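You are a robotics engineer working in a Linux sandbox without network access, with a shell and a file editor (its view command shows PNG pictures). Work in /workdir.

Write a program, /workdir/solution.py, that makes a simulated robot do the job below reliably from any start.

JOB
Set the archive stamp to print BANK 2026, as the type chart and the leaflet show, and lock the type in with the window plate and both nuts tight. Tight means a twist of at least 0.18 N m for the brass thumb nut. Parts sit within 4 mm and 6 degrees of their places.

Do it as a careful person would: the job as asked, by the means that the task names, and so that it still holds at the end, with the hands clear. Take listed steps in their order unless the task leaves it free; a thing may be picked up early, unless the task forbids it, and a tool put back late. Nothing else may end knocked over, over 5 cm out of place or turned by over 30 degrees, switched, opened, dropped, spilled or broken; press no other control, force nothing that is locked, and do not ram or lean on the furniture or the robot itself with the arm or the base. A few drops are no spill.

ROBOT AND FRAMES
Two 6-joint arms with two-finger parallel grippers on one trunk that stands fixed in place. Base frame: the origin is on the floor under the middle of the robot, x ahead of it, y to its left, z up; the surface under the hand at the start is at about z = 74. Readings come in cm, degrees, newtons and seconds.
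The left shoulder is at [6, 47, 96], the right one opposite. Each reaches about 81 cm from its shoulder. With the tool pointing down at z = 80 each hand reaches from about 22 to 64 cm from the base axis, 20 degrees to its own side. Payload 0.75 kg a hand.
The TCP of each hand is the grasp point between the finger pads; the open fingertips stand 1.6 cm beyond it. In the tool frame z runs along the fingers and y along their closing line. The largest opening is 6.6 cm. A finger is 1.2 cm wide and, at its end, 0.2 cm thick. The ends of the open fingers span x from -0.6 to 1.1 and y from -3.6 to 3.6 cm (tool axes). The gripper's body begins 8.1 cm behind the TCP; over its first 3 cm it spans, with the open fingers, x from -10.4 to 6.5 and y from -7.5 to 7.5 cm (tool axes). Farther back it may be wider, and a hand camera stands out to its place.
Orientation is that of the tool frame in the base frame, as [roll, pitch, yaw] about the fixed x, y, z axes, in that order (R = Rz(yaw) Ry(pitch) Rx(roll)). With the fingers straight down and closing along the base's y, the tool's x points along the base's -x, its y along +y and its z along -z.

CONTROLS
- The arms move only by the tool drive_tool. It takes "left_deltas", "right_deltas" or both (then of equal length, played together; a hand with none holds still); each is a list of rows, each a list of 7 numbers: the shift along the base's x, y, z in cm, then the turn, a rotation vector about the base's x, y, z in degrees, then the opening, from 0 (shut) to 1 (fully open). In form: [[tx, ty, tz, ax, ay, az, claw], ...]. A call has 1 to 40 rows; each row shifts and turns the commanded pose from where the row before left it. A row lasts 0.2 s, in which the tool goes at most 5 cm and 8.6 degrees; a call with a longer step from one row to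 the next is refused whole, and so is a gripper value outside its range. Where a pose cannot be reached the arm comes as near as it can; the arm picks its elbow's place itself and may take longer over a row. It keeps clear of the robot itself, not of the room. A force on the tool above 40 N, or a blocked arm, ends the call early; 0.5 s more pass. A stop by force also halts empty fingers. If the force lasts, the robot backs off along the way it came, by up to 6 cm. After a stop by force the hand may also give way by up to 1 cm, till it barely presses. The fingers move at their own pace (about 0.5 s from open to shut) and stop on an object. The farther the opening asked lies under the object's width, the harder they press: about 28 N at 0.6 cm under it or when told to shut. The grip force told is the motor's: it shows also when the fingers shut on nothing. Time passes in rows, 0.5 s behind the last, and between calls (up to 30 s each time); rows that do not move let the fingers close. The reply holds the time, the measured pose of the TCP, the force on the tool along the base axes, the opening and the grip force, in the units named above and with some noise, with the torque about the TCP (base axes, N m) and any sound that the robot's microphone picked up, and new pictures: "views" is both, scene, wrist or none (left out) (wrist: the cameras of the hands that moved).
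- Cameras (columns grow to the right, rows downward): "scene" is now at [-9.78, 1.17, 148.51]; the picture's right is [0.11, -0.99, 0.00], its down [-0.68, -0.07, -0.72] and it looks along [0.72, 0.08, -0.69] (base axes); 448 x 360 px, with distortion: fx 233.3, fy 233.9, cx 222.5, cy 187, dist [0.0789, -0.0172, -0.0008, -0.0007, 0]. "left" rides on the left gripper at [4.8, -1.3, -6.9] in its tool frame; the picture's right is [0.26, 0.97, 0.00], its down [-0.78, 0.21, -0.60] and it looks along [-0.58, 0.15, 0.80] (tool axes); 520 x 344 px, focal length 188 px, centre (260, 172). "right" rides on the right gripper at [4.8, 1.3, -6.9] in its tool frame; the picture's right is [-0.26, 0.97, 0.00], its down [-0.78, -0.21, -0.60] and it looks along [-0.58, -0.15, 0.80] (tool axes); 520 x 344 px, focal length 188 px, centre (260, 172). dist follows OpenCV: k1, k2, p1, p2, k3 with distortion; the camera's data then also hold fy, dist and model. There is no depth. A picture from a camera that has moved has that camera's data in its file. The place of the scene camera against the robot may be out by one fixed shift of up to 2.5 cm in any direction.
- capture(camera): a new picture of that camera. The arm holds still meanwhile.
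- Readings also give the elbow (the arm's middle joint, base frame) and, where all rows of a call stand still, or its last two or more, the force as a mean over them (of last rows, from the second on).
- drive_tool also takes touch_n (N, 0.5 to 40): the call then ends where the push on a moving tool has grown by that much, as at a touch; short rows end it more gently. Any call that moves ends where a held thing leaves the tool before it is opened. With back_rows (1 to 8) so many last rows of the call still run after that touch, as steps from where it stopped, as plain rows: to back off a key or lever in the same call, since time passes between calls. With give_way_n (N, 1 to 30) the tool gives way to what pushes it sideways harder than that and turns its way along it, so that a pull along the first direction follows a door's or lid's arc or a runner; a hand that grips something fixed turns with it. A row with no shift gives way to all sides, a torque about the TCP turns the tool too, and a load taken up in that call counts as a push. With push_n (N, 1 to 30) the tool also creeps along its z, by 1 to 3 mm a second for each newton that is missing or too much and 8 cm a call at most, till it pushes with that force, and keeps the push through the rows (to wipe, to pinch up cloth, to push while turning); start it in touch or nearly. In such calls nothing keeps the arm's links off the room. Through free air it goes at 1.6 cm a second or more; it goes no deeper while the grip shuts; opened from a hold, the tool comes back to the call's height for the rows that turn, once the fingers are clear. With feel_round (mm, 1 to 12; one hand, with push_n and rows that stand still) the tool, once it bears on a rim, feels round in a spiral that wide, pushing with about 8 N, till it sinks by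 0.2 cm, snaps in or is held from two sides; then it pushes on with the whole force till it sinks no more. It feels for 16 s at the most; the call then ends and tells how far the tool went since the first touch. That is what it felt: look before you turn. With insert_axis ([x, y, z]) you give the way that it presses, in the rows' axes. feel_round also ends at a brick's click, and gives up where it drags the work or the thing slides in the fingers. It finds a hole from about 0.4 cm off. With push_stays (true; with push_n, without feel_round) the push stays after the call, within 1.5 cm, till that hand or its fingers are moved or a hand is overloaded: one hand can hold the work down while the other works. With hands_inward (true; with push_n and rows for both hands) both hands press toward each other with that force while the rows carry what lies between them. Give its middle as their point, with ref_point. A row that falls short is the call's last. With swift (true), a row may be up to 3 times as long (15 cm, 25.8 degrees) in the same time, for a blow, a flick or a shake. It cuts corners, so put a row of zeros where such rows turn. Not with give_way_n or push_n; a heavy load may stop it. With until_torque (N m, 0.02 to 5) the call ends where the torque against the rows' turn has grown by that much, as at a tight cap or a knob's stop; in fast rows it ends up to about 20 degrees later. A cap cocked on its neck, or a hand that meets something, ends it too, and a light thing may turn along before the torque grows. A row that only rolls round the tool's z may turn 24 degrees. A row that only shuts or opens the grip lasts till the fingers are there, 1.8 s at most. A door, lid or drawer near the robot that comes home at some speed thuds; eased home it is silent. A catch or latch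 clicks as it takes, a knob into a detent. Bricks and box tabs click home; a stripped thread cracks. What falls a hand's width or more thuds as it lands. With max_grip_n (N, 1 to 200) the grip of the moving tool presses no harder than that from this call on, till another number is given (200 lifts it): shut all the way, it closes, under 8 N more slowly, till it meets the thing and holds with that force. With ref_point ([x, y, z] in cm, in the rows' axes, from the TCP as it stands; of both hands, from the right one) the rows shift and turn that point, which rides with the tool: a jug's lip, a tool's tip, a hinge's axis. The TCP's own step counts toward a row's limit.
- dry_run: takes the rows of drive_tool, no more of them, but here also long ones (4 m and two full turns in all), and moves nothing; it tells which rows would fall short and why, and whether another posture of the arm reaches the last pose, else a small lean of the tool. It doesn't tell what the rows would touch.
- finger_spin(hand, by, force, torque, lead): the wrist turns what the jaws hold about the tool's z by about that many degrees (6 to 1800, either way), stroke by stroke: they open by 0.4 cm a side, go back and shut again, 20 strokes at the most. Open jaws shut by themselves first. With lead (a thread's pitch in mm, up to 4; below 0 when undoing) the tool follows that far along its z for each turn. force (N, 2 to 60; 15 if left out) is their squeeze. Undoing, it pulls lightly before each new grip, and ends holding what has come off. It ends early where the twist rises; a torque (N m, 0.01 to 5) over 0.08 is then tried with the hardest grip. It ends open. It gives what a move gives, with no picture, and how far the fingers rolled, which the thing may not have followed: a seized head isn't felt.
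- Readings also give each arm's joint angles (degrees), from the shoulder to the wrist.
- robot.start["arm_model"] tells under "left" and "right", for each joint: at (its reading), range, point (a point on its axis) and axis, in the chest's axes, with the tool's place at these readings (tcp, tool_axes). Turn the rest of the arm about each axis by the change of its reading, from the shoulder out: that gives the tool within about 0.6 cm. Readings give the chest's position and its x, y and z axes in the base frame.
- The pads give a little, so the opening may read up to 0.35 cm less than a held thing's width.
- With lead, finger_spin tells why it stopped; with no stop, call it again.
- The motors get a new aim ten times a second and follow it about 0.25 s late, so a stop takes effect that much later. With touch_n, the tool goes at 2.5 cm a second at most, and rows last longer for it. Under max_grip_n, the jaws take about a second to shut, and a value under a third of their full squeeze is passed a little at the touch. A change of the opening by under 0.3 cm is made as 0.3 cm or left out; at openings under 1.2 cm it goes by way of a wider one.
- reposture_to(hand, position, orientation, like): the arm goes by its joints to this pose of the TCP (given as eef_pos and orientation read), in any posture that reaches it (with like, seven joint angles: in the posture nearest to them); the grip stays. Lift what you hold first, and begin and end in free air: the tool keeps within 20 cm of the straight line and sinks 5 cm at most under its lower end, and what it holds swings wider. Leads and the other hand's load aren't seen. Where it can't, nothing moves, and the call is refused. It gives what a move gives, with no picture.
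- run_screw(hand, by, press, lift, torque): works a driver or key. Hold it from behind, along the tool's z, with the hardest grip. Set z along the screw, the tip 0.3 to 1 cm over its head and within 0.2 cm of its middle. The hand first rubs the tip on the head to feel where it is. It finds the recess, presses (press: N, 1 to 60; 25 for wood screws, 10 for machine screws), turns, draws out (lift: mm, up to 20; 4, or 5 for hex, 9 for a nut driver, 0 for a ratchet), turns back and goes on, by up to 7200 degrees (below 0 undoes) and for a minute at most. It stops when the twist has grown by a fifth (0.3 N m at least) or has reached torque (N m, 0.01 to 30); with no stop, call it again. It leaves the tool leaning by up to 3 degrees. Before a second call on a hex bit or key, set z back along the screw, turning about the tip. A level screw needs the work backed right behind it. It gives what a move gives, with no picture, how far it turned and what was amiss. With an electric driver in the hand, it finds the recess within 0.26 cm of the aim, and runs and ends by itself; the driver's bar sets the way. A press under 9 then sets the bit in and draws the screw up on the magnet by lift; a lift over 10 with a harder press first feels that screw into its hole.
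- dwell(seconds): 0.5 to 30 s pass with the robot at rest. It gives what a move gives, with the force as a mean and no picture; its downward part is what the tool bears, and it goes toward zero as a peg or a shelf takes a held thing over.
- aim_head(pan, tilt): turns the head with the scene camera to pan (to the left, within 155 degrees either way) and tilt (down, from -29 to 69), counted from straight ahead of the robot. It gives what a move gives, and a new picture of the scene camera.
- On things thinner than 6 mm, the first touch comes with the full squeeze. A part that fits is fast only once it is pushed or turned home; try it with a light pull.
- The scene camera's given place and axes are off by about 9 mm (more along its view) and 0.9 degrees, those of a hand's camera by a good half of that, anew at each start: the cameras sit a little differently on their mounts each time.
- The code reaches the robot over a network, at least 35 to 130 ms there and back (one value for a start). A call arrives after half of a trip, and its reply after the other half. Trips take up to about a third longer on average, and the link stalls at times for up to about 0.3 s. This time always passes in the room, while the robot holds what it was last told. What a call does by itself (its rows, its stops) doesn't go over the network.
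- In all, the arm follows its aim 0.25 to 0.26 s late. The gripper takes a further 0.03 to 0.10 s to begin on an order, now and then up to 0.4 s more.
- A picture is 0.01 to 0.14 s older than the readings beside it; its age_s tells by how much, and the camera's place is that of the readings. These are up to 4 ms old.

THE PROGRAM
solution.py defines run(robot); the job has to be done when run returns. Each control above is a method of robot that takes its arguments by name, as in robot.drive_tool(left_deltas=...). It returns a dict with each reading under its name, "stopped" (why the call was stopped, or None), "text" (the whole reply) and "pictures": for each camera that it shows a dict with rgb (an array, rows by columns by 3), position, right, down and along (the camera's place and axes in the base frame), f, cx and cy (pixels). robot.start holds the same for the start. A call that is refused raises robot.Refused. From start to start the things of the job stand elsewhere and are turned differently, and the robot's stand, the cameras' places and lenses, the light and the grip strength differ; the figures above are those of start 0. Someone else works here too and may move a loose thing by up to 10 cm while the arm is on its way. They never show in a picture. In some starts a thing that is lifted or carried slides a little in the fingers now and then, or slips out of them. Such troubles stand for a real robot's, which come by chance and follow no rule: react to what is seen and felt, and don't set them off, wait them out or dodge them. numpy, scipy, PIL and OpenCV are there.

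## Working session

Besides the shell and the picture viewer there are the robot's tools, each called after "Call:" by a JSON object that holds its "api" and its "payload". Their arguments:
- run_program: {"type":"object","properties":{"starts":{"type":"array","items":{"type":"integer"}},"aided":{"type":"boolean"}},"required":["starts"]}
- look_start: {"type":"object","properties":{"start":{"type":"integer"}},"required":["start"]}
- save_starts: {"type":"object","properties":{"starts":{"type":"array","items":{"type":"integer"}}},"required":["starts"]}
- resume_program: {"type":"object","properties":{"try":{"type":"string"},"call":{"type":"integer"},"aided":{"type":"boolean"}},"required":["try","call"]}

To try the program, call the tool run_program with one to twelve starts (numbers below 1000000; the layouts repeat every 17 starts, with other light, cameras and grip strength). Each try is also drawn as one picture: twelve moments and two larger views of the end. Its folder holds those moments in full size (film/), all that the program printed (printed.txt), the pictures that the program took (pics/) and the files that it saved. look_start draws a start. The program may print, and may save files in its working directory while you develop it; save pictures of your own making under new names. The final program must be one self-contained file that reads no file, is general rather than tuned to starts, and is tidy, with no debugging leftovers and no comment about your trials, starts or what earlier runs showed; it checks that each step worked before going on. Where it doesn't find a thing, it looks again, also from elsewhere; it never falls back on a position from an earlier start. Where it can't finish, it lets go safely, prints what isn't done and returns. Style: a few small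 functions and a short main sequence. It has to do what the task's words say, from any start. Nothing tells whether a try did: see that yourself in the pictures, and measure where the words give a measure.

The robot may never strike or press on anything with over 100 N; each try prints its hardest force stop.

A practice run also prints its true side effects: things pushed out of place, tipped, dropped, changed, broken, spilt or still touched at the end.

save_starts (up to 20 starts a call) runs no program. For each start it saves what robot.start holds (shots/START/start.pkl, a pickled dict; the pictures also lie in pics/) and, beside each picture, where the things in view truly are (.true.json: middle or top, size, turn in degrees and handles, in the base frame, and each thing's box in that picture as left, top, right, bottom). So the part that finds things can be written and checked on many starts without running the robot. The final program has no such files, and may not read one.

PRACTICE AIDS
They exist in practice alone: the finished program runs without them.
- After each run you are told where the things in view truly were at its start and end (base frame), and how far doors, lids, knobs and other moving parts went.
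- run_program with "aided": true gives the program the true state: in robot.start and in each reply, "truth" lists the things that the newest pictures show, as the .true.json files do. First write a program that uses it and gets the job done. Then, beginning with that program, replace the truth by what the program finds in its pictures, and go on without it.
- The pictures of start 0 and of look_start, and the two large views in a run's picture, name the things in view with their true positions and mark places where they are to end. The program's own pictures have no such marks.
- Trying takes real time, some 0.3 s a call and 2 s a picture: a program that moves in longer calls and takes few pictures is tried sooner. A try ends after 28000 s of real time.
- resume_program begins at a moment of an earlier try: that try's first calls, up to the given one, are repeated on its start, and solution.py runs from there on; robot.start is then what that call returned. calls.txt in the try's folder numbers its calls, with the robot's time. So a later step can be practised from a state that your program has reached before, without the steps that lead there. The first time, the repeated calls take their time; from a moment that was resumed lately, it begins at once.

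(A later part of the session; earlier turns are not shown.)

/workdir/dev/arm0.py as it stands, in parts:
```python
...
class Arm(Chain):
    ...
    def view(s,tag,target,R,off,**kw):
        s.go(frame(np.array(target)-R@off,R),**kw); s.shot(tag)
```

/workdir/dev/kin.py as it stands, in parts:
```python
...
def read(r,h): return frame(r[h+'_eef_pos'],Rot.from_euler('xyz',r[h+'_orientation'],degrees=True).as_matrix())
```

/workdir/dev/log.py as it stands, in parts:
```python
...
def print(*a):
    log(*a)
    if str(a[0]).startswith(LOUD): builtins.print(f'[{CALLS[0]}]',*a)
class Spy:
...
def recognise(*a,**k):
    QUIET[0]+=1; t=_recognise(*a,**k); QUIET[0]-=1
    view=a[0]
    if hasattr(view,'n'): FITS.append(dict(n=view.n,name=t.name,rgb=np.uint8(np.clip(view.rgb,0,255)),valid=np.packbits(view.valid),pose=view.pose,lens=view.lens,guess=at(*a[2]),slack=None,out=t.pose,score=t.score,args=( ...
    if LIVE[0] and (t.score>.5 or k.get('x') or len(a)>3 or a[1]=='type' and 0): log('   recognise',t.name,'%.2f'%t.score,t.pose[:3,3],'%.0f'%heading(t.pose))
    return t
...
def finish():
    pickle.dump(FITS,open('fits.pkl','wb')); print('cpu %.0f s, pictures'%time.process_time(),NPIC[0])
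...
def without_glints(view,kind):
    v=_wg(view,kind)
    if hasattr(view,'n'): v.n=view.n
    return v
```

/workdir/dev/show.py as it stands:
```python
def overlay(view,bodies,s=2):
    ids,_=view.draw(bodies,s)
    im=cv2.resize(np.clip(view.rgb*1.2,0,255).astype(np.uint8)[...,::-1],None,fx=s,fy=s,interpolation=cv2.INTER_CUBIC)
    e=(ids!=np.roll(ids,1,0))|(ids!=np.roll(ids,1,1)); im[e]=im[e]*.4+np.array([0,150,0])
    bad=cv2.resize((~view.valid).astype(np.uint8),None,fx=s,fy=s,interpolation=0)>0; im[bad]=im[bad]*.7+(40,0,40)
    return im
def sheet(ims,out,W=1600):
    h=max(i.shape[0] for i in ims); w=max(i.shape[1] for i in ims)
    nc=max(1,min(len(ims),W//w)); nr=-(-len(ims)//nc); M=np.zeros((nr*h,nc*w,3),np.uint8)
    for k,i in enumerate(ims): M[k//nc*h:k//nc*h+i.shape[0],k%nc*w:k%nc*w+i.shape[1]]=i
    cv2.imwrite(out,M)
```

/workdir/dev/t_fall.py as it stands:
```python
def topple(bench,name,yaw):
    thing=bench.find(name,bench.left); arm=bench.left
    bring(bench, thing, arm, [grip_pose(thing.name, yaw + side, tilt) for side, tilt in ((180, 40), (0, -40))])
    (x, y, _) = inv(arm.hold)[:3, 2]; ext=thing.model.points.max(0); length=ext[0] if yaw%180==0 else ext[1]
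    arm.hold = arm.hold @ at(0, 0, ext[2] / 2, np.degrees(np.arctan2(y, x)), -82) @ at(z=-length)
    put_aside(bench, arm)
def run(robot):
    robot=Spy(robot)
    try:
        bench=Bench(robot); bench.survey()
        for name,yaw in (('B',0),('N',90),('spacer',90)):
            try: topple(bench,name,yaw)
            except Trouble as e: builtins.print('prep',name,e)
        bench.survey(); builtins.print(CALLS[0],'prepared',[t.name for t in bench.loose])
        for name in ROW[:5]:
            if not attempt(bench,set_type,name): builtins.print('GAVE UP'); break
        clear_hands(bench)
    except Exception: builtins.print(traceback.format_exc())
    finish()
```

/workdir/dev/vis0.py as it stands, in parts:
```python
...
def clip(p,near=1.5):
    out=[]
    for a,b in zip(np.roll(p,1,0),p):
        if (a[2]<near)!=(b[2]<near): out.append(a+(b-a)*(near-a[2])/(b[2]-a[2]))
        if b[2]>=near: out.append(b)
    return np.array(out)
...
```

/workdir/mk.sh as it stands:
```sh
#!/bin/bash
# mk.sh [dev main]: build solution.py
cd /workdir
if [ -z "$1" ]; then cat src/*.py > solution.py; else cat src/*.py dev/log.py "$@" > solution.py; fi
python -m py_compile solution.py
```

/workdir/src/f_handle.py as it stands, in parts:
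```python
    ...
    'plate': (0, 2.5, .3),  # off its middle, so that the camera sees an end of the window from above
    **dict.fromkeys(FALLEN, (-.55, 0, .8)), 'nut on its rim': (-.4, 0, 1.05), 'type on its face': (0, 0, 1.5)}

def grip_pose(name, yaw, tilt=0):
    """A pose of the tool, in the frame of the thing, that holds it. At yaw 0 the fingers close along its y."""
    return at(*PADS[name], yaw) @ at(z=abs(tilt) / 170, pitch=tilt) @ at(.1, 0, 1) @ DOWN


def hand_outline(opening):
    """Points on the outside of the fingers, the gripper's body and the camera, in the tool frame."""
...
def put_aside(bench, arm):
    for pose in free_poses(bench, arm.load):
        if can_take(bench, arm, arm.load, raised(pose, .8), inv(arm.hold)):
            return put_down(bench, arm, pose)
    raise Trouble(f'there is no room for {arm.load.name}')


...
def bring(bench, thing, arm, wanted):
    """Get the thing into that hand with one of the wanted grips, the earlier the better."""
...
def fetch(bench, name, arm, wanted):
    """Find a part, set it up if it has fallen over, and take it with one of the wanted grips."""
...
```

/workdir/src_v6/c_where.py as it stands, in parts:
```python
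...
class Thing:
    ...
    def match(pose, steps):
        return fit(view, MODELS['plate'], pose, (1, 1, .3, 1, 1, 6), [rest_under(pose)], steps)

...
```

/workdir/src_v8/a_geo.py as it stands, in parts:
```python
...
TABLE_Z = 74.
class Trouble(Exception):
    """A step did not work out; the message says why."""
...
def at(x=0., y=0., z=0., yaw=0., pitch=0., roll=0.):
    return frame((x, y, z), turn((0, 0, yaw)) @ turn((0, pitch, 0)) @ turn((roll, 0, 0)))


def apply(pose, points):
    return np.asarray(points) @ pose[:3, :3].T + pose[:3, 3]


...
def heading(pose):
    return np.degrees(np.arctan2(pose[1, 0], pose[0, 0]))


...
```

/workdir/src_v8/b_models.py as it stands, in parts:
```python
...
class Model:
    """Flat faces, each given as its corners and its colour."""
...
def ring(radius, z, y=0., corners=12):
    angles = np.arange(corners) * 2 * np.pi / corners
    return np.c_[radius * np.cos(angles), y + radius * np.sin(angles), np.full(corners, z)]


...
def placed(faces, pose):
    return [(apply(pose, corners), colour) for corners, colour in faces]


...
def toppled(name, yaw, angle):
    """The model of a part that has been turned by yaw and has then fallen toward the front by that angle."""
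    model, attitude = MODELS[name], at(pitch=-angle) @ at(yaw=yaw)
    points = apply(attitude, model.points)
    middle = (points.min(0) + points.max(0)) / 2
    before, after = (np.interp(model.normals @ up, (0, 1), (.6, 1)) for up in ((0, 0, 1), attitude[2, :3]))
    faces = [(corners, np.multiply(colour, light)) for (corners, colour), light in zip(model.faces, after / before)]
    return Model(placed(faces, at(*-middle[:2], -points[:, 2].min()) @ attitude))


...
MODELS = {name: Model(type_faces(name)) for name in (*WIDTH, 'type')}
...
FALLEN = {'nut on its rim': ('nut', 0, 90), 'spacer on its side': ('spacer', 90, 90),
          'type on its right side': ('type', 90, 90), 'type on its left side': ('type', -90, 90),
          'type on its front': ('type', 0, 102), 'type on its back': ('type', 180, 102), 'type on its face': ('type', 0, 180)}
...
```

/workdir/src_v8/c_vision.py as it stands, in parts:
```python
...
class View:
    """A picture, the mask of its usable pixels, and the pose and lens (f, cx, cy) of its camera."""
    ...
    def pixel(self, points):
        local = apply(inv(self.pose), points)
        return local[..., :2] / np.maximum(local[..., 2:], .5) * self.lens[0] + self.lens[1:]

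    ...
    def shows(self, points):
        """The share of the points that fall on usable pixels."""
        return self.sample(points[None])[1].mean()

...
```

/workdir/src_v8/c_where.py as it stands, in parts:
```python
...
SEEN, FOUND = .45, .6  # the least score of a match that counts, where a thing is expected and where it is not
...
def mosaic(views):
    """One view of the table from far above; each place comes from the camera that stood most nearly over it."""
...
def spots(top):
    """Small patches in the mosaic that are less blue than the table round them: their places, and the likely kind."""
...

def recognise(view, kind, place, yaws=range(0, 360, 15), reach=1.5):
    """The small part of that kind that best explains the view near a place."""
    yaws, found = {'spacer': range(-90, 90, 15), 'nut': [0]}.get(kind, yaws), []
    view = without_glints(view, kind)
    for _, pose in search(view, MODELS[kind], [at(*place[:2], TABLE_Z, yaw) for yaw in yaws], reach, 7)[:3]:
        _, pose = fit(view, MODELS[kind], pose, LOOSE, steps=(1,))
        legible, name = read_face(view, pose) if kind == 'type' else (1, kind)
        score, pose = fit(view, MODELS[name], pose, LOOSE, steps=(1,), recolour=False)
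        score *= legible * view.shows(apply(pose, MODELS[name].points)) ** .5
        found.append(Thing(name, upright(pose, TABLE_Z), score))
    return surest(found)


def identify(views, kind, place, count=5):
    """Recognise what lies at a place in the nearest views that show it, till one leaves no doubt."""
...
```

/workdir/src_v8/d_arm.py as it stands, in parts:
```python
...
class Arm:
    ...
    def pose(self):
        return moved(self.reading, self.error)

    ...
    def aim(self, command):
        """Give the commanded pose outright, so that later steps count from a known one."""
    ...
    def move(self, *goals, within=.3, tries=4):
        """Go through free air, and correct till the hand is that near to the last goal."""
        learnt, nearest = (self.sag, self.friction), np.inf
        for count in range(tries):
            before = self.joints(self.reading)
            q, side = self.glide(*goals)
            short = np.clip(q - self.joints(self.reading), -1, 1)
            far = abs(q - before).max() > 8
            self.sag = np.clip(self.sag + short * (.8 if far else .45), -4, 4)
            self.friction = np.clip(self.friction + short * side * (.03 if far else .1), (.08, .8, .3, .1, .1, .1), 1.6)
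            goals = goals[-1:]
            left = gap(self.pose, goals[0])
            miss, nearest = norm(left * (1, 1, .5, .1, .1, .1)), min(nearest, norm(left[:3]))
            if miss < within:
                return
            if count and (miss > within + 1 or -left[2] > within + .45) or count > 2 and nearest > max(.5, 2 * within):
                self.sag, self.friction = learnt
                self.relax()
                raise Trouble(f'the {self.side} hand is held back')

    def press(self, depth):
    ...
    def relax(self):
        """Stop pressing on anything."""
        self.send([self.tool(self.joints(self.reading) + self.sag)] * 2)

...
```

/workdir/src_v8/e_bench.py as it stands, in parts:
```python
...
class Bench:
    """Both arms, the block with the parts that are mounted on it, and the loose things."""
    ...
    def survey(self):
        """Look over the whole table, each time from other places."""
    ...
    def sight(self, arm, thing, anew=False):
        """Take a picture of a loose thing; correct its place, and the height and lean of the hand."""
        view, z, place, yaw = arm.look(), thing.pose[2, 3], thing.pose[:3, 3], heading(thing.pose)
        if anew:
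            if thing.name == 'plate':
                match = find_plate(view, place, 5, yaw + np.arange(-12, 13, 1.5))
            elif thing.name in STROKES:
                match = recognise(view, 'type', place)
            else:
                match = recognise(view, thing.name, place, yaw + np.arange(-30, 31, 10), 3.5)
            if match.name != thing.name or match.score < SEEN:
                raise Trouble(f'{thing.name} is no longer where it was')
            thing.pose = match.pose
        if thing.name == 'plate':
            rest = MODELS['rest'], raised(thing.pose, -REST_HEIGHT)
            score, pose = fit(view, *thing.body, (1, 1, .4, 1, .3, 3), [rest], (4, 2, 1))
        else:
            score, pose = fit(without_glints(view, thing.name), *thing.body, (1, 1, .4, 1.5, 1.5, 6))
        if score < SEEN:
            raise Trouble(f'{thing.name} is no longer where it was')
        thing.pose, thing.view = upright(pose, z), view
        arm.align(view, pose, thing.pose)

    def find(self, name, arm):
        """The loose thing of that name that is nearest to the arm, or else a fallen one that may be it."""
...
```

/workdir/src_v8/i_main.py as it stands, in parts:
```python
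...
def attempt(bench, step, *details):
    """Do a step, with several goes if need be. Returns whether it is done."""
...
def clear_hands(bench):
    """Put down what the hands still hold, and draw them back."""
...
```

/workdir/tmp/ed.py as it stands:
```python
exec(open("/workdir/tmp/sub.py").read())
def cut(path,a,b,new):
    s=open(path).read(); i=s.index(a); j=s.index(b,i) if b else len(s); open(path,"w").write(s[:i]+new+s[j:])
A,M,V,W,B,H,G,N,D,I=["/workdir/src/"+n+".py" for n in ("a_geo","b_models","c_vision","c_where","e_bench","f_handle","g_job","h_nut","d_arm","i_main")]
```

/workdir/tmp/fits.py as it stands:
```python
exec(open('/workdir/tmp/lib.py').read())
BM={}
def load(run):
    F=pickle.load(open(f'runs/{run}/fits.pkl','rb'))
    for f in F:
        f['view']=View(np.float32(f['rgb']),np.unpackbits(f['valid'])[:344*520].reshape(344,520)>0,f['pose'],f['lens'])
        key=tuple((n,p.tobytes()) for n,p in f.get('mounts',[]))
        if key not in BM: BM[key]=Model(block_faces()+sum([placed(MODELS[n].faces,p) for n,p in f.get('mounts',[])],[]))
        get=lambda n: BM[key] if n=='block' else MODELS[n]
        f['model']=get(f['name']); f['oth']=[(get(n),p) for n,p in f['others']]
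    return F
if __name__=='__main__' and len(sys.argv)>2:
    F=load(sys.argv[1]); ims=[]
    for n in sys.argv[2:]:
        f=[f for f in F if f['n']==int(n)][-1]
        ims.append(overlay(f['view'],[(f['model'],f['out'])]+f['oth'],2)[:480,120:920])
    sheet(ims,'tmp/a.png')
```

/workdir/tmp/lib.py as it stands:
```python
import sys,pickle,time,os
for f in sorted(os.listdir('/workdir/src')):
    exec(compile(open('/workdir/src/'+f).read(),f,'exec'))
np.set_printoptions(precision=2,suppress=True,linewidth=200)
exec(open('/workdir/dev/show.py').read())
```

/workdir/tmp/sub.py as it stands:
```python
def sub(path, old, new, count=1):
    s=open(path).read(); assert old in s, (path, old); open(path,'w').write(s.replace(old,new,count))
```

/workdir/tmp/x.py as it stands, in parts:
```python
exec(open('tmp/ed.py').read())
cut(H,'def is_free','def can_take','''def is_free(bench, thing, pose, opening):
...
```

```bash
cd /workdir && f=runs/072_start128/dev.txt; sed 's/ sag .*//' $f | grep -v "error\|grip " | awk -F'[][]' '($2>=88 && $2<=112) || $2>=144' | cut -c1-130 | head -60;  f=runs/072_start125/dev.txt; sed 's/ sag .*//' $f | grep -v "error\|grip " | awk -F'[][]' '($2>=143 && $2<=146) || ($2>=197 && $2<=201)|| ($2==424)' | cut -c1-130 | head -60; cat > tmp/sp.py <<'E'
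exec(open('tmp/lib.py').read())
import glob
ims=[]
for p in sorted(glob.glob('runs/072_start125/survey*.pkl'))[-4:-1]:
    views=[View(np.float32(a),b,c,d) for a,b,c,d in pickle.load(open(p,'rb'))]
    top=mosaic(views); S=[(pl,k) for pl,k in spots(top) if norm(pl[:2]-(43.9,30.1))<4]; print(p,S)
    place=S[0][0] if S else np.array([43.9,30.1,74])
    hull=apply(at(*place[:2], TABLE_Z), np.r_[ring(2, 0), ring(1.5, 2.6)])
    for v in sorted(views, key=lambda view: norm(view.pose[:3, 3] - place) / (view.shows(hull) ** 2 + .01))[:2]:
        t=recognise(v,'spacer on its side',place); print('  ',t.score,t.pose[:3,3],heading(t.pose))
        c=v.pixel(apply(t.pose,(0,0,.5))); u0,v0=np.clip(c-33,0,(450,274)).astype(int)
        raw=cv2.resize(np.clip(v.rgb*1.2,0,255).astype(np.uint8)[...,::-1],None,fx=4,fy=4,interpolation=cv2.INTER_CUBIC)
        s=np.s_[v0*4:v0*4+264,u0*4:u0*4+264]; ims+=[raw[s],overlay(v,[t.body],4)[s]]
sheet(ims,'tmp/a.png')
E
python tmp/sp.py
```

```text
[88]    fit spacer 0.75 [0.02 -0.11 -0.29 0.28 -0.13 0.29]
[89]   l to [33.66 18.93 76.60] off [-0.10 0.07 -0.03 -0.11 0.22 0.00] w 2.6
[91]   l to [33.58 19.00 79.98] off [0.01 -0.02 0.07 -0.10 -0.17 -0.11] w 0.88
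[92]   l to [35.01 7.00 78.48] off [-0.08 -0.01 -0.25 0.23 0.34 0.07] w 0.88
[93]   l to [35.01 7.00 75.98] off [0.08 -0.18 0.40 -0.47 -0.26 -0.03] w 0.88
[96]   l to [35.13 6.89 80.36] off [-0.09 0.02 -0.10 0.09 0.10 0.20] w 2.69
[97]   l to [35.12 11.89 82.41] off [0.14 0.05 0.18 0.10 -0.20 0.06] w 3.78
[98]    recognise spacer 0.72 [34.46 6.21 74.00] -1
[98]    fit spacer 0.82 [-0.02 -0.03 -0.00 -0.53 -0.72 -1.13]
[100]   l to [34.33 3.67 79.35] off [-0.97 2.20 -1.39 -5.39 14.59 -14.21] w 3.78
[101]    FORCE left [12.30 -23.50 -5.70] drive_tool
[101]   l to [34.33 3.67 79.35] off [-1.27 1.61 -0.33 -5.78 12.73 -14.60] w 3.78
[102]    FORCE left [14.50 -26.40 -5.00] drive_tool
[103]   l to [31.99 46.99 91.00] off [0.44 -0.40 0.60 0.04 6.05 -19.20] w 3.78
[104]   r to [24.00 0.00 89.50] off [0.09 -0.08 -0.30 -0.50 -0.10 -0.40] w 6.59
[106]   r to [33.00 -0.00 89.50] off [-0.03 0.03 -0.08 -0.20 -0.10 0.10] w 6.59
[108]   r to [41.05 -1.32 89.54] off [-0.03 -0.06 -0.11 0.03 0.41 0.35] w 6.59
[110]   r to [48.26 -2.99 89.32] off [0.01 -0.05 -0.03 -0.08 0.06 0.27] w 6.59
[112]   r to [55.23 -4.31 88.76] off [0.00 0.04 -0.13 -0.10 0.27 -0.15] w 6.59
[144]   l to [60.00 44.00 89.50] off [0.36 -0.01 -0.02 -0.05 5.18 -14.26] w 3.78
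[145]    FORCE left [28.60 -1.70 2.00] drive_tool
[145]   l to [60.00 44.00 89.50] off [0.36 -0.00 0.09 -0.64 4.73 -13.96] w 3.78
[147]   l to [57.81 22.09 89.59] off [0.85 0.00 0.32 0.75 3.49 -14.08] w 3.78
[148]   l to [57.81 22.09 89.59] off [1.03 -0.36 1.46 2.51 5.57 -24.64] w 3.78
[149] cpu 14 s, pictures 45
[143]    fit type on its right side 0.87 [0.05 0.00 -0.06 0.05 -0.42 -0.08]
[144]   l to [30.22 1.41 75.87] off [0.21 -0.99 1.81 -2.33 -1.33 -0.68] w 3.87
[145]   l to [30.22 1.41 75.87] off [0.21 -1.04 1.78 -2.42 -1.29 -0.58] w 3.9
[146] Trouble: the left hand is held back.
[197]   r to [29.89 1.95 75.80] off [-0.27 0.49 0.69 0.68 -0.15 0.09] w 3.77
[198]   r to [29.89 1.95 75.80] off [-0.32 0.50 0.49 1.00 -0.21 0.38] w 3.72
[199]   r to [29.89 1.95 75.80] off [-0.34 0.46 0.46 0.93 -0.15 0.78] w 3.72
[200]   r to [29.89 1.95 75.80] off [-0.23 0.47 0.42 0.59 -0.10 0.09] w 3.72
[201] Trouble: the right hand is held back.
[424]    fit block 0.72 [0.02 -0.04 0.36 1.11 -0.39 -0.71]
[424]    fit block 0.72 [0.02 -0.04 0.36 1.11 -0.39 -0.71]
[424]    fit block 0.74 [-0.03 -0.27 0.12 0.23 0.17 -0.54]
[424]    fit block 0.74 [-0.03 -0.27 0.12 0.23 0.16 -0.54]
[424]    fit block 0.72 [-0.01 -0.21 0.18 0.45 -0.08 -0.55]
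[424]    fit block 0.72 [0.02 -0.05 0.36 1.08 -0.37 -0.70]
[424]    fit block 0.72 [0.02 -0.04 0.37 1.12 -0.40 -0.71]
[424]    fit block 0.72 [0.02 -0.04 0.36 1.11 -0.40 -0.71]
[424]    fit K 0.92 [-0.03 0.06 0.14 0.05 1.05 0.62]
[424]    fit K 0.89 [-0.12 0.30 -0.11 1.29 1.54 0.82]
[424]    fit K 0.30 [0.36 0.20 0.13 -0.58 -0.17 3.03]
[424]    fit K 0.48 [0.06 0.27 0.28 -0.15 -1.49 -0.62]
[424]    fit K 0.90 [-0.30 0.11 -0.01 -0.32 12.56 1.04]
[424]    fit K 0.33 [-0.33 0.26 0.30 -0.78 3.33 -0.04]
[424]    fit K 0.30 [-0.06 -0.04 -0.13 -0.72 0.26 1.55]
[424]    fit K 0.48 [0.38 0.17 0.22 0.04 0.72 -0.87]
[424]    fit K 0.46 [-0.07 0.04 -0.22 -0.25 3.33 -0.36]
[424]    fit K 0.52 [-0.09 0.38 0.20 2.67 4.63 0.80]
[424]    fit K 0.33 [0.07 -0.09 -0.11 -0.71 2.66 2.51]
[424]    fit K 0.39 [0.01 -0.01 -0.11 -0.64 1.35 2.23]
[424] SET K 0.98 [-0.03 0.06 0.14 0.02 1.06 0.62]
[424]   drift 0.32 0.30
[424]    recognise spacer on its side 0.53 [42.51 29.73 74.00] 43
[424]    recognise spacer on its side 0.58 [43.73 30.24 74.00] 44
[424] Trouble: spacer was not found.
runs/072_start125/survey600.pkl [(array([43.25, 30.  , 75.5 ]), 'spacer')]
   0.33974891901016235 [43.72 30.28 74.  ] -104.07847183162166
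   0.5473293662071228 [42.88 29.63 74.  ] 43.60752047222175
runs/072_start125/survey644.pkl [(array([43.25, 30.  , 75.5 ]), 'spacer')]
   0.5834673643112183 [43.6  29.89 74.  ] 43.6236053763472
   0.5968563556671143 [42.68 29.71 74.  ] 43.79965194447544
runs/072_start125/survey688.pkl [(array([43. , 29.5, 75.5]), 'spacer')]
   0.4572029411792755 [42.94 29.53 74.  ] 42.765761691768994
   0.5387150049209595 [42.6  29.82 74.  ] 43.48849844381716
```

View /workdir/tmp/a.png

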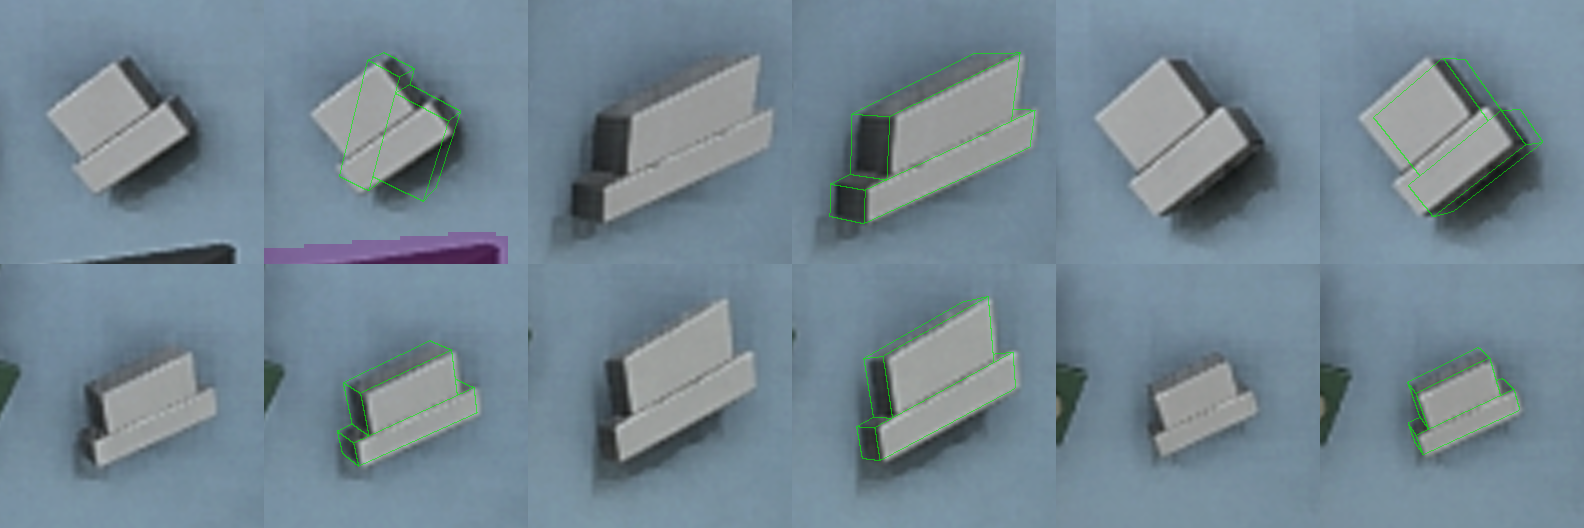

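```bash
cd /workdir && cat > tmp/e.py <<'E'
exec(open('tmp/ed.py').read())
sub(W,'''def recognise(view, kind, place, yaws=range(0, 360, 15), reach=1.5):
    """The small part of that kind that best explains the view near a place."""
    yaws, found = {'spacer': range(-90, 90, 15), 'nut': [0]}.get(kind, yaws), []
    view = without_glints(view, kind)
''','''def recognise(view, kind, place, yaws=(), reach=1.5):
    """The small part of that kind that best explains the view near a place."""
    yaws = [0] if kind == 'nut' else yaws or (range(-90, 90, 15) if kind == 'spacer' else range(0, 360, 15))
    view, found = without_glints(view, kind), []
''')
sub(B,'''                match = recognise(view, thing.name, place, yaw + np.arange(-30, 31, 10), 3.5)
            if match.name != thing.name or match.score < SEEN:
''','''                match = recognise(view, thing.name, place, range(round(yaw) - 30, round(yaw) + 31, 10), 3.5)
            turned = thing.name != 'nut' and abs(heading(inv(thing.pose) @ match.pose)) > 45
            if match.name != thing.name or match.score < SEEN or turned:
''')
sub(D,'''                self.relax()
                raise Trouble(f'the {self.side} hand is held back')''','''                self.relax()
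                self.aim(self.command)
                raise Trouble(f'the {self.side} hand is held back')''')
E
python tmp/e.py; cat > tmp/sp.py <<'E'
exec(open('tmp/fits.py').read().split('if __name__')[0])
import glob
def toppled2(name, yaw, angle, dim):
    model, attitude = MODELS[name], at(pitch=-angle) @ at(yaw=yaw)
    points = apply(attitude, model.points)
    middle = (points.min(0) + points.max(0)) / 2
    before, after = (np.interp(model.normals @ up, (0, 1), (dim, 1)) for up in ((0, 0, 1), attitude[2, :3]))
    faces = [(corners, np.multiply(colour, light)) for (corners, colour), light in zip(model.faces, after / before)]
    return Model(placed(faces, at(*-middle[:2], -points[:, 2].min()) @ attitude))
SV=[[View(np.float32(a),b,c,d) for a,b,c,d in pickle.load(open(p,'rb'))] for p in sorted(glob.glob('runs/072_start125/survey*.pkl'))[-4:-1]+['runs/072_start125/survey127.pkl']]
FF={r:load(r) for r in ('068_start116','068_start101')}
for dim in (.6,.5,.42,.35):
    MODELS.update({name: toppled2(*how,dim) for name, how in FALLEN.items()})
    o=['%.2f'%identify(v,'spacer on its side',np.array([43.2,30,75.5]),2).score for v in SV]
    v=SV[-1]; top=mosaic(v); S=[pl for pl,k in spots(top) if k=='type' and pl[0]<38 and -3<pl[1]<12]
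    o+=['|']+['%.2f'%identify(v,k,pl,2).score for pl in S for k in ('type on its right side','type on its back','type on its front')]
    o+=['|']
    for run,ns in (('068_start116',(129,89)),('068_start101',(102,143))):
        for n in ns:
            f=[f for f in FF[run] if f['n']==n][0]; o.append('%.2f'%recognise(f['view'],'nut on its rim',f['out'][:3,3]).score)
    print(dim,*o)
E
python tmp/sp.py
```

```text
0.6 0.55 0.60 0.54 0.52 | 0.91 0.34 0.48 0.61 0.88 0.63 | 0.75 0.78 0.70 0.82
0.5 0.66 0.72 0.70 0.68 | 0.92 0.32 0.50 0.60 0.88 0.61 | 0.80 0.82 0.74 0.83
0.42 0.71 0.76 0.77 0.75 | 0.91 0.30 0.51 0.58 0.86 0.59 | 0.83 0.83 0.76 0.81
0.35 0.77 0.79 0.81 0.79 | 0.89 0.27 0.52 0.56 0.84 0.57 | 0.83 0.82 0.75 0.78
```

```bash
cd /workdir && sed -i 's/(0, 1), (.6, 1)) for up in/(0, 1), (.4, 1)) for up in/' src/b_models.py && sed -i "s/(('B',0),('N',90),('spacer',90))/(('K',180),('spacer',90))/" dev/t_fall.py && ./mk.sh dev/t_fall.py
```

```text
(no output)
```

Call:
{"api": "run_program", "payload": {"starts": [125,128]}}

```text
start 125: the program ran to its end; ended at 639 s after 353 calls; force stops 0; side effects: none; picture: runs/073_start125/film.png
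truly, at the start (base frame, cm): letter b type middle [51.1, 26.6, 75.3], turned -66.0 degrees; letter a type middle [56.3, 0.6, 75.3], turned -92.0 degrees; letter n type middle [35.1, 36.4, 75.3], turned -78.0 degrees; letter k type middle [49.5, -21.6, 75.3], turned -88.0 degrees; type spacer middle [36.3, 25.7, 75.0], turned -113.0 degrees; figure two type middle [41.2, -11.5, 75.3], turned -97.0 degrees; figure nought type middle [36.6, 31.8, 75.3], turned -115.0 degrees; figure two type middle [38.2, 45.7, 75.3], turned -73.0 degrees; figure six type middle [49.8, -12.0, 75.3], turned -108.0 degrees; window plate middle [58.9, 36.3, 75.5], turned -85.0 degrees; brass thumb nut middle [62.5, -4.0, 74.5], turned 71.0 degrees; brass thumb nut middle [56.0, -13.9, 74.5], turned 67.0 degrees; figure five type middle [43.0, 36.5, 75.3], turned -86.0 degrees; stamp block middle [45.0, 10.0, 76.6], turned -90.0 degrees; letter x type middle [49.0, -16.5, 75.3], turned -97.0 degrees; plate rest middle [58.9, 36.3, 74.6], turned -85.0 degrees
truly, at the end (base frame, cm): letter b type middle [45.0, 3.3, 78.3], turned -90.0 degrees; letter a type middle [45.0, 5.2, 78.3], turned -90.0 degrees; letter n type middle [45.0, 7.1, 78.3], turned -90.0 degrees; letter k type middle [45.0, 8.9, 78.3], turned -90.0 degrees; type spacer middle [45.0, 10.3, 78.0], turned -90.0 degrees; figure two type middle [41.2, -11.5, 75.3], turned -97.0 degrees; figure nought type middle [36.6, 31.8, 75.3], turned -115.0 degrees; figure two type middle [38.2, 45.7, 75.3], turned -73.0 degrees; figure six type middle [49.8, -12.0, 75.3], turned -108.0 degrees; window plate middle [58.9, 36.3, 75.5], turned -85.0 degrees; brass thumb nut middle [62.5, -4.0, 74.5], turned 71.0 degrees; brass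 thumb nut middle [56.0, -13.9, 74.5], turned 67.0 degrees; figure five type middle [43.0, 36.5, 75.3], turned -86.0 degrees; plate rest middle [58.9, 36.3, 74.6], turned -85.0 degrees; letter x type middle [49.0, -16.5, 75.3], turned -97.0 degrees; stamp block middle [45.0, 9.9, 76.6], turned -90.0 degrees
prep spacer spacer is no longer where it was
117 prepared ['plate', '2', 'N', '5', '0', 'B', 'spacer', 'A', 'nut', '2', '6', 'nut', 'X']
[121] Trouble: B is no longer where it was.
[353] cpu 108 s, pictures 117

start 128: the program ran to its end; ended at 1054 s after 613 calls; force stops 0; side effects: none; picture: runs/073_start128/film.png
truly, at the start (base frame, cm): letter b type middle [49.0, 36.4, 75.3], turned -85.0 degrees; letter a type middle [30.3, 2.8, 75.3], turned -122.0 degrees; letter n type middle [33.9, 45.1, 75.3], turned -48.0 degrees; letter k type middle [42.7, -22.8, 75.3], turned -105.0 degrees; type spacer middle [33.9, 18.3, 75.0], turned -119.0 degrees; figure two type middle [36.7, -4.5, 75.3], turned -75.0 degrees; figure nought type middle [53.9, 29.9, 75.3], turned -72.0 degrees; figure two type middle [48.9, 30.9, 75.3], turned -91.0 degrees; figure six type middle [47.3, -9.2, 75.3], turned -67.0 degrees; window plate middle [60.6, 26.2, 75.5], turned -88.0 degrees; brass thumb nut middle [59.3, -4.4, 74.5], turned 85.0 degrees; brass thumb nut middle [67.4, -10.4, 74.5], turned 56.0 degrees; figure five type middle [43.0, 36.5, 75.3], turned -86.0 degrees; stamp block middle [45.0, 10.0, 76.6], turned -90.0 degrees; letter x type middle [49.0, -16.5, 75.3], turned -97.0 degrees; plate rest middle [60.6, 26.2, 74.6], turned -88.0 degrees
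truly, at the end (base frame, cm): letter b type middle [44.9, 3.3, 78.3], turned -90.0 degrees; letter a type middle [44.9, 5.2, 78.3], turned -90.0 degrees; letter n type middle [44.9, 7.0, 78.3], turned -90.0 degrees; letter k type middle [45.0, 8.9, 78.3], turned -90.0 degrees; type spacer middle [25.5, 8.5, 74.5], turned 67.0 degrees; figure two type middle [36.7, -4.5, 75.3], turned -75.0 degrees; figure nought type middle [53.9, 29.9, 75.3], turned -72.0 degrees; figure two type middle [48.9, 30.9, 75.3], turned -91.0 degrees; figure six type middle [47.3, -9.2, 75.3], turned -67.0 degrees; window plate middle [60.6, 26.2, 75.5], turned -88.0 degrees; figure five type middle [43.0, 36.5, 75.3], turned -86.0 degrees; letter x type middle [49.0, -16.5, 75.3], turned -97.0 degrees; plate rest middle [60.6, 26.2, 74.6], turned -88.0 degrees; stamp block middle [44.9, 9.9, 76.6], turned -90.0 degrees
140 prepared ['plate', 'N', 'B', '5', '2', '0', 'A', '2', 'nut', '6', 'nut', 'X']
[301] Trouble: the fingers missed spacer on its side.
[346] Trouble: spacer on its side is out of reach.
[390] Trouble: spacer on its side is out of reach.
[434] Trouble: spacer is out of reach.
[478] Trouble: spacer on its side is out of reach.
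[522] Trouble: spacer on its side is out of reach.
[566] Trouble: spacer on its side is out of reach.
[610] Trouble: spacer on its side is out of reach.
GAVE UP
[613] cpu 182 s, pictures 235
```

```bash
cd /workdir && f=runs/073_start128/dev.txt; sed 's/ sag .*//' $f | grep -v "error\|fit block\|fit K" | awk -F'[][]' '($2>=283 && $2<=304)' | cut -c1-130 | head -60; sed 's/ sag .*//' runs/073_start125/dev.txt | grep -B8 -A3 "recognise spacer" | awk -F'[][]' '($2<=80)' | cut -c1-130 | tail -22
```

```text
[283]   l to [44.78 10.85 81.51] off [-0.05 0.10 -0.21 -0.09 0.08 0.24] w 2.1
[284]   l to [44.78 10.85 81.51] off [-0.11 -0.01 -0.06 0.23 0.14 -0.55] w 2.1
[286]   l to [44.80 10.58 81.22] off [0.09 -0.17 0.24 -0.30 -0.24 -0.09] w 2.1
[286]   type [0.40 1.00 1.10 10.00] [0.51 0.82 1.34]
[287]   l to [44.80 10.58 79.87] off [0.03 -0.14 0.68 -0.31 -0.44 0.12] w 2.1
[287]   type [0.40 1.00 -0.25 10.00] [0.46 0.85 0.43]
[288]   l to [43.60 10.62 80.35] off [0.67 0.01 0.36 -0.52 -0.82 0.33] w 2.1
[288]   type [-0.80 1.00 0.23 10.00] [-0.09 0.98 0.59]
[289]   l to [44.32 10.60 79.64] off [0.64 0.05 0.58 -0.51 -1.33 0.03] w 2.1
[289]   type [-0.60 1.00 -0.25 0.00] [0.11 1.02 0.33]
[290]    FORCE left [-17.70 20.60 9.30] drive_tool
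[290]   l to [44.88 9.08 79.79] off [0.29 0.58 0.36 0.74 0.04 0.10] w 2.1
[290]   type [0.00 -0.50 -0.10 0.00] [0.28 0.11 0.26]
[291]   l to [44.88 9.28 79.39] off [0.30 0.38 0.74 0.63 -0.06 0.20] w 2.1
[291]   above 0.24
[293]    grip 3.5 3.49
[294]   l to [45.13 9.85 83.90] off [-0.10 0.01 -0.28 0.21 0.29 0.00] w 3.49
[295] SET K 0.97 [-0.03 0.06 0.19 0.09 1.59 -0.07]
[295]   drift 0.14 0.19
[295]    recognise spacer on its side 0.50 [75.95 54.40 74.00] 161
[295]    recognise spacer on its side 0.53 [66.59 55.24 74.00] 171
[295]    recognise spacer on its side 0.54 [66.87 56.00 74.00] 139
[295]    recognise spacer on its side 0.52 [67.49 38.58 74.00] -79
[295]    recognise spacer on its side 0.66 [64.76 32.33 74.00] -177
[295]    recognise spacer on its side 0.80 [27.17 9.86 74.00] -121
[295]    recognise spacer on its side 0.54 [72.07 -3.46 74.00] -67
[295]    recognise spacer on its side 0.52 [72.14 -3.42 74.00] -72
[296]   l to [30.30 13.01 82.52] off [0.26 0.04 0.27 -0.17 -0.69 0.21] w 3.78
[297]    recognise spacer on its side 0.87 [26.87 9.79 74.00] -121
[297]    fit spacer on its side 0.89 [-0.01 0.00 0.41 -0.17 -0.02 0.16]
[298]   l to [28.63 11.65 78.98] off [-0.11 -0.07 0.02 0.00 -0.21 -0.26] w 3.78
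[299]    fit spacer on its side 0.88 [-0.03 0.08 -0.09 -0.15 0.05 -0.20]
[300]   l to [27.52 10.51 75.89] off [-0.03 0.01 0.03 0.33 0.12 0.02] w 3.78
[301]    grip 0 0.0
[301] Trouble: the fingers missed spacer on its side.
[302]    grip 1.4 1.41
[303]   l to [27.48 10.30 79.88] off [-0.08 -0.01 0.04 0.18 0.32 0.01] w 1.41
[304]    grip 4.890000000000001 4.89
[65]   l to [32.97 0.84 76.97] off [-0.12 0.01 -0.13 0.02 0.28 -0.01] w 3.41
[66]    grip 0 1.66
[67]   l to [32.97 0.63 80.35] off [-0.11 0.10 -0.41 0.27 0.40 0.42] w 1.66
[69]   l to [33.02 2.50 78.03] off [0.00 -0.08 0.12 -0.05 -0.04 -0.05] w 1.66
[70]   l to [33.02 2.50 75.53] off [0.08 -0.26 0.61 -0.44 -0.34 -0.29] w 1.66
[72]    grip 3.46 3.46
[73]   l to [33.11 4.87 79.13] off [0.18 0.03 -0.11 -0.01 -0.22 0.30] w 3.46
[74]   l to [34.76 20.69 82.41] off [-0.10 -0.21 -0.00 -0.63 -0.28 0.16] w 3.77
[75]    recognise spacer 0.77 [35.05 25.91 74.00] -20
[75]    fit spacer 0.34 [0.04 -0.01 0.04 -0.14 -0.05 0.18]
[76]   l to [31.98 46.99 91.00] off [0.06 0.00 0.50 -0.11 -0.84 -0.31] w 3.77
[77]   r to [24.00 0.00 89.50] off [0.13 -0.04 -0.31 -0.54 0.30 -0.60] w 3.46
--
```

```bash
cd /workdir && cat > tmp/e.py <<'E'
exec(open('tmp/ed.py').read())
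sub(H,"""    **dict.fromkeys(FALLEN, (-.55, 0, .8)), 'nut on its rim': (-.4, 0, 1.05), 'type on its face': (0, 0, 1.5)}""",
"""    **dict.fromkeys(FALLEN, (-.55, 0, .8)), 'type on its face': (0, 0, 1.5),
    'nut on its rim': (-.4, 0, 1.05), 'spacer on its side': (-.5, 0, .6)}""")
E
python tmp/e.py; python - <<'E'
exec(open('/workdir/tmp/lib.py').read())
for side,tilt in ((180,40),(0,-40)):
    print(apply(grip_pose('spacer on its side',side,tilt),hand_outline(3.6)).min(0), apply(grip_pose('spacer on its side',side,tilt),[(-.28,0,1.6),(.75,0,1.6)]))
E
cat > dev/t_fall.py <<'E'
def topple(bench,name,yaw):
    thing=bench.find(name,bench.left); arm=bench.left
    bring(bench, thing, arm, [grip_pose(thing.name, yaw + side, tilt) for side, tilt in ((180, 20), (0, -20))])
    (x, y, _) = inv(arm.hold)[:3, 2]; ext=thing.model.points.max(0); length=ext[0] if yaw%180==0 else ext[1]
    arm.hold = arm.hold @ at(0, 0, ext[2] / 2, np.degrees(np.arctan2(y, x)), -60) @ at(z=-1.2)
    put_aside(bench, arm)
def run(robot):
    robot=Spy(robot)
    try:
        bench=Bench(robot); bench.survey()
        try: topple(bench,'spacer',90)
        except Trouble as e: builtins.print('prep',e)
        bench.survey(); builtins.print(CALLS[0],'prepared',[t.name for t in bench.loose])
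        attempt(bench,lambda b: fetch(b,'spacer',b.left,[grip_pose('spacer',-90)]))
        builtins.print(CALLS[0],bench.left.load and bench.left.load.name)
        clear_hands(bench)
    except Exception: builtins.print(traceback.format_exc())
    finish()
E
./mk.sh dev/t_fall.py
```

```text
[-16.9   -7.5    0.12] [[-0.41 -0.    0.13]
 [ 0.38 -0.    0.79]]
[-13.76  -7.5   -0.04] [[ 0.18  0.    0.62]
 [-0.61  0.   -0.04]]
```

Call:
{"api": "run_program", "payload": {"starts": [123,126,127]}}

```text
start 123: the program ran to its end; ended at 442 s after 282 calls; force stops 0; side effects: none; picture: runs/074_start123/film.png
truly, at the start (base frame, cm): letter b type middle [37.3, 27.4, 75.3], turned -61.0 degrees; letter a type middle [35.0, -12.7, 75.3], turned -122.0 degrees; letter n type middle [30.8, 43.6, 75.3], turned -87.0 degrees; letter k type middle [40.1, -12.0, 75.3], turned -94.0 degrees; type spacer middle [30.4, 20.7, 75.0], turned -122.0 degrees; figure two type middle [56.4, -4.0, 75.3], turned -111.0 degrees; figure nought type middle [53.3, 21.3, 75.3], turned -91.0 degrees; figure two type middle [51.6, 36.3, 75.3], turned -60.0 degrees; figure six type middle [54.1, -10.1, 75.3], turned -101.0 degrees; window plate middle [60.1, 33.9, 75.5], turned -91.0 degrees; brass thumb nut middle [61.6, -5.4, 74.5], turned 65.0 degrees; brass thumb nut middle [58.3, -17.9, 74.5], turned 117.0 degrees; stamp block middle [45.0, 10.0, 76.6], turned -90.0 degrees; letter x type middle [49.0, -16.5, 75.3], turned -97.0 degrees; figure five type middle [43.0, 36.5, 75.3], turned -86.0 degrees; plate rest middle [60.1, 33.9, 74.6], turned -91.0 degrees
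truly, at the end (base frame, cm): letter b type middle [37.3, 27.4, 75.3], turned -61.0 degrees; letter a type middle [35.0, -12.7, 75.3], turned -122.0 degrees; letter n type middle [30.8, 43.6, 75.3], turned -87.0 degrees; letter k type middle [40.1, -12.0, 75.3], turned -94.0 degrees; type spacer middle [33.5, 0.6, 75.0], turned 88.0 degrees; figure two type middle [56.4, -4.0, 75.3], turned -111.0 degrees; figure nought type middle [53.3, 21.3, 75.3], turned -91.0 degrees; figure two type middle [51.6, 36.3, 75.3], turned -60.0 degrees; figure six type middle [54.1, -10.1, 75.3], turned -101.0 degrees; window plate middle [60.1, 33.9, 75.5], turned -91.0 degrees; figure five type middle [43.0, 36.5, 75.3], turned -86.0 degrees; plate rest middle [60.1, 33.9, 74.6], turned -91.0 degrees; letter x type middle [49.0, -16.5, 75.3], turned -97.0 degrees; stamp block middle [45.0, 10.0, 76.6], turned -90.0 degrees
prep stopped in row 28 (left hand): the held thing left the tool; the commanded pose is now the measured one
97 prepared ['plate', 'N', '5', '2', 'B', '0', '2', 'nut', '6', 'K', 'A', 'X', 'nut']
[107] Trouble: spacer is no longer where it was.
[155] Trouble: spacer on its side is no longer where it was.
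274 spacer
[282] cpu 51 s, pictures 112

start 126: the program ran to its end; ended at 307 s after 186 calls; force stops 0; side effects: none; picture: runs/074_start126/film.png
truly, at the start (base frame, cm): letter b type middle [39.1, 40.7, 75.3], turned -72.0 degrees; letter a type middle [42.2, -10.6, 75.3], turned -83.0 degrees; letter n type middle [32.8, 29.9, 75.3], turned -63.0 degrees; letter k type middle [49.2, -26.7, 75.3], turned -117.0 degrees; type spacer middle [38.5, 30.4, 75.0], turned -59.0 degrees; figure two type middle [34.1, -16.9, 75.3], turned -113.0 degrees; figure nought type middle [53.3, 23.2, 75.3], turned -76.0 degrees; figure two type middle [52.2, 34.4, 75.3], turned -66.0 degrees; figure six type middle [50.0, -10.0, 75.3], turned -100.0 degrees; window plate middle [60.7, 27.0, 75.5], turned -96.0 degrees; brass thumb nut middle [57.6, -1.7, 74.5], turned 114.0 degrees; brass thumb nut middle [56.7, -23.9, 74.5], turned 71.0 degrees; stamp block middle [45.0, 10.0, 76.6], turned -90.0 degrees; figure five type middle [43.0, 36.5, 75.3], turned -86.0 degrees; letter x type middle [49.0, -16.5, 75.3], turned -97.0 degrees; plate rest middle [60.7, 27.0, 74.6], turned -96.0 degrees
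truly, at the end (base frame, cm): letter b type middle [39.1, 40.7, 75.3], turned -72.0 degrees; letter a type middle [42.2, -10.6, 75.3], turned -83.0 degrees; letter n type middle [32.8, 29.9, 75.3], turned -63.0 degrees; letter k type middle [49.2, -26.7, 75.3], turned -117.0 degrees; type spacer middle [32.9, 0.9, 75.0], turned 93.0 degrees; figure two type middle [34.1, -16.9, 75.3], turned -113.0 degrees; figure nought type middle [53.3, 23.2, 75.3], turned -76.0 degrees; figure two type middle [52.2, 34.4, 75.3], turned -66.0 degrees; figure six type middle [50.0, -10.0, 75.3], turned -100.0 degrees; window plate middle [60.7, 27.0, 75.5], turned -96.0 degrees; brass thumb nut middle [57.6, -1.7, 74.5], turned 114.0 degrees; brass thumb nut middle [56.7, -23.9, 74.5], turned 71.0 degrees; figure five type middle [43.0, 36.5, 75.3], turned -86.0 degrees; letter x type middle [49.0, -16.5, 75.3], turned -97.0 degrees; plate rest middle [60.7, 27.0, 74.6], turned -96.0 degrees; stamp block middle [45.0, 10.0, 76.6], turned -90.0 degrees
102 prepared ['plate', 'B', '5', '2', 'N', '0', 'nut', '6', 'A', 'X', '2', 'nut', 'K']
178 spacer
[186] cpu 30 s, pictures 69

start 127: the program ran to its end; ended at 304 s after 185 calls; force stops 0; side effects: none; picture: runs/074_start127/film.png
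truly, at the start (base frame, cm): letter b type middle [36.9, 32.6, 75.3], turned -113.0 degrees; letter a type middle [31.8, -1.7, 75.3], turned -103.0 degrees; letter n type middle [30.4, 41.2, 75.3], turned -86.0 degrees; letter k type middle [41.0, -9.6, 75.3], turned -104.0 degrees; type spacer middle [34.0, 23.2, 75.0], turned -49.0 degrees; figure two type middle [39.8, -14.5, 75.3], turned -105.0 degrees; figure nought type middle [60.4, 17.9, 75.3], turned -51.0 degrees; figure two type middle [37.8, 38.3, 75.3], turned -70.0 degrees; figure six type middle [54.8, -4.1, 75.3], turned -120.0 degrees; window plate middle [57.2, 34.7, 75.5], turned -82.0 degrees; brass thumb nut middle [55.8, -12.6, 74.5], turned 75.0 degrees; brass thumb nut middle [57.6, -22.0, 74.5], turned 108.0 degrees; stamp block middle [45.0, 10.0, 76.6], turned -90.0 degrees; letter x type middle [49.0, -16.5, 75.3], turned -97.0 degrees; figure five type middle [43.0, 36.5, 75.3], turned -86.0 degrees; plate rest middle [57.2, 34.7, 74.6], turned -82.0 degrees
truly, at the end (base frame, cm): letter b type middle [36.9, 32.6, 75.3], turned -113.0 degrees; letter a type middle [31.8, -1.7, 75.3], turned -103.0 degrees; letter n type middle [30.4, 41.2, 75.3], turned -86.0 degrees; letter k type middle [41.0, -9.6, 75.3], turned -104.0 degrees; type spacer middle [35.1, 3.1, 75.0], turned 87.0 degrees; figure two type middle [39.8, -14.5, 75.3], turned -105.0 degrees; figure nought type middle [60.4, 17.9, 75.3], turned -51.0 degrees; figure two type middle [37.8, 38.3, 75.3], turned -70.0 degrees; figure six type middle [54.8, -4.1, 75.3], turned -120.0 degrees; window plate middle [57.2, 34.7, 75.5], turned -82.0 degrees; brass thumb nut middle [55.8, -12.6, 74.5], turned 75.0 degrees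; brass thumb nut middle [57.6, -22.0, 74.5], turned 108.0 degrees; figure five type middle [43.0, 36.5, 75.3], turned -86.0 degrees; plate rest middle [57.2, 34.7, 74.6], turned -82.0 degrees; letter x type middle [49.0, -16.5, 75.3], turned -97.0 degrees; stamp block middle [45.0, 10.0, 76.6], turned -90.0 degrees
101 prepared ['plate', 'N', '2', '5', 'B', '0', 'A', '6', 'K', 'nut', '2', 'X', 'nut']
177 spacer
[185] cpu 32 s, pictures 69
```

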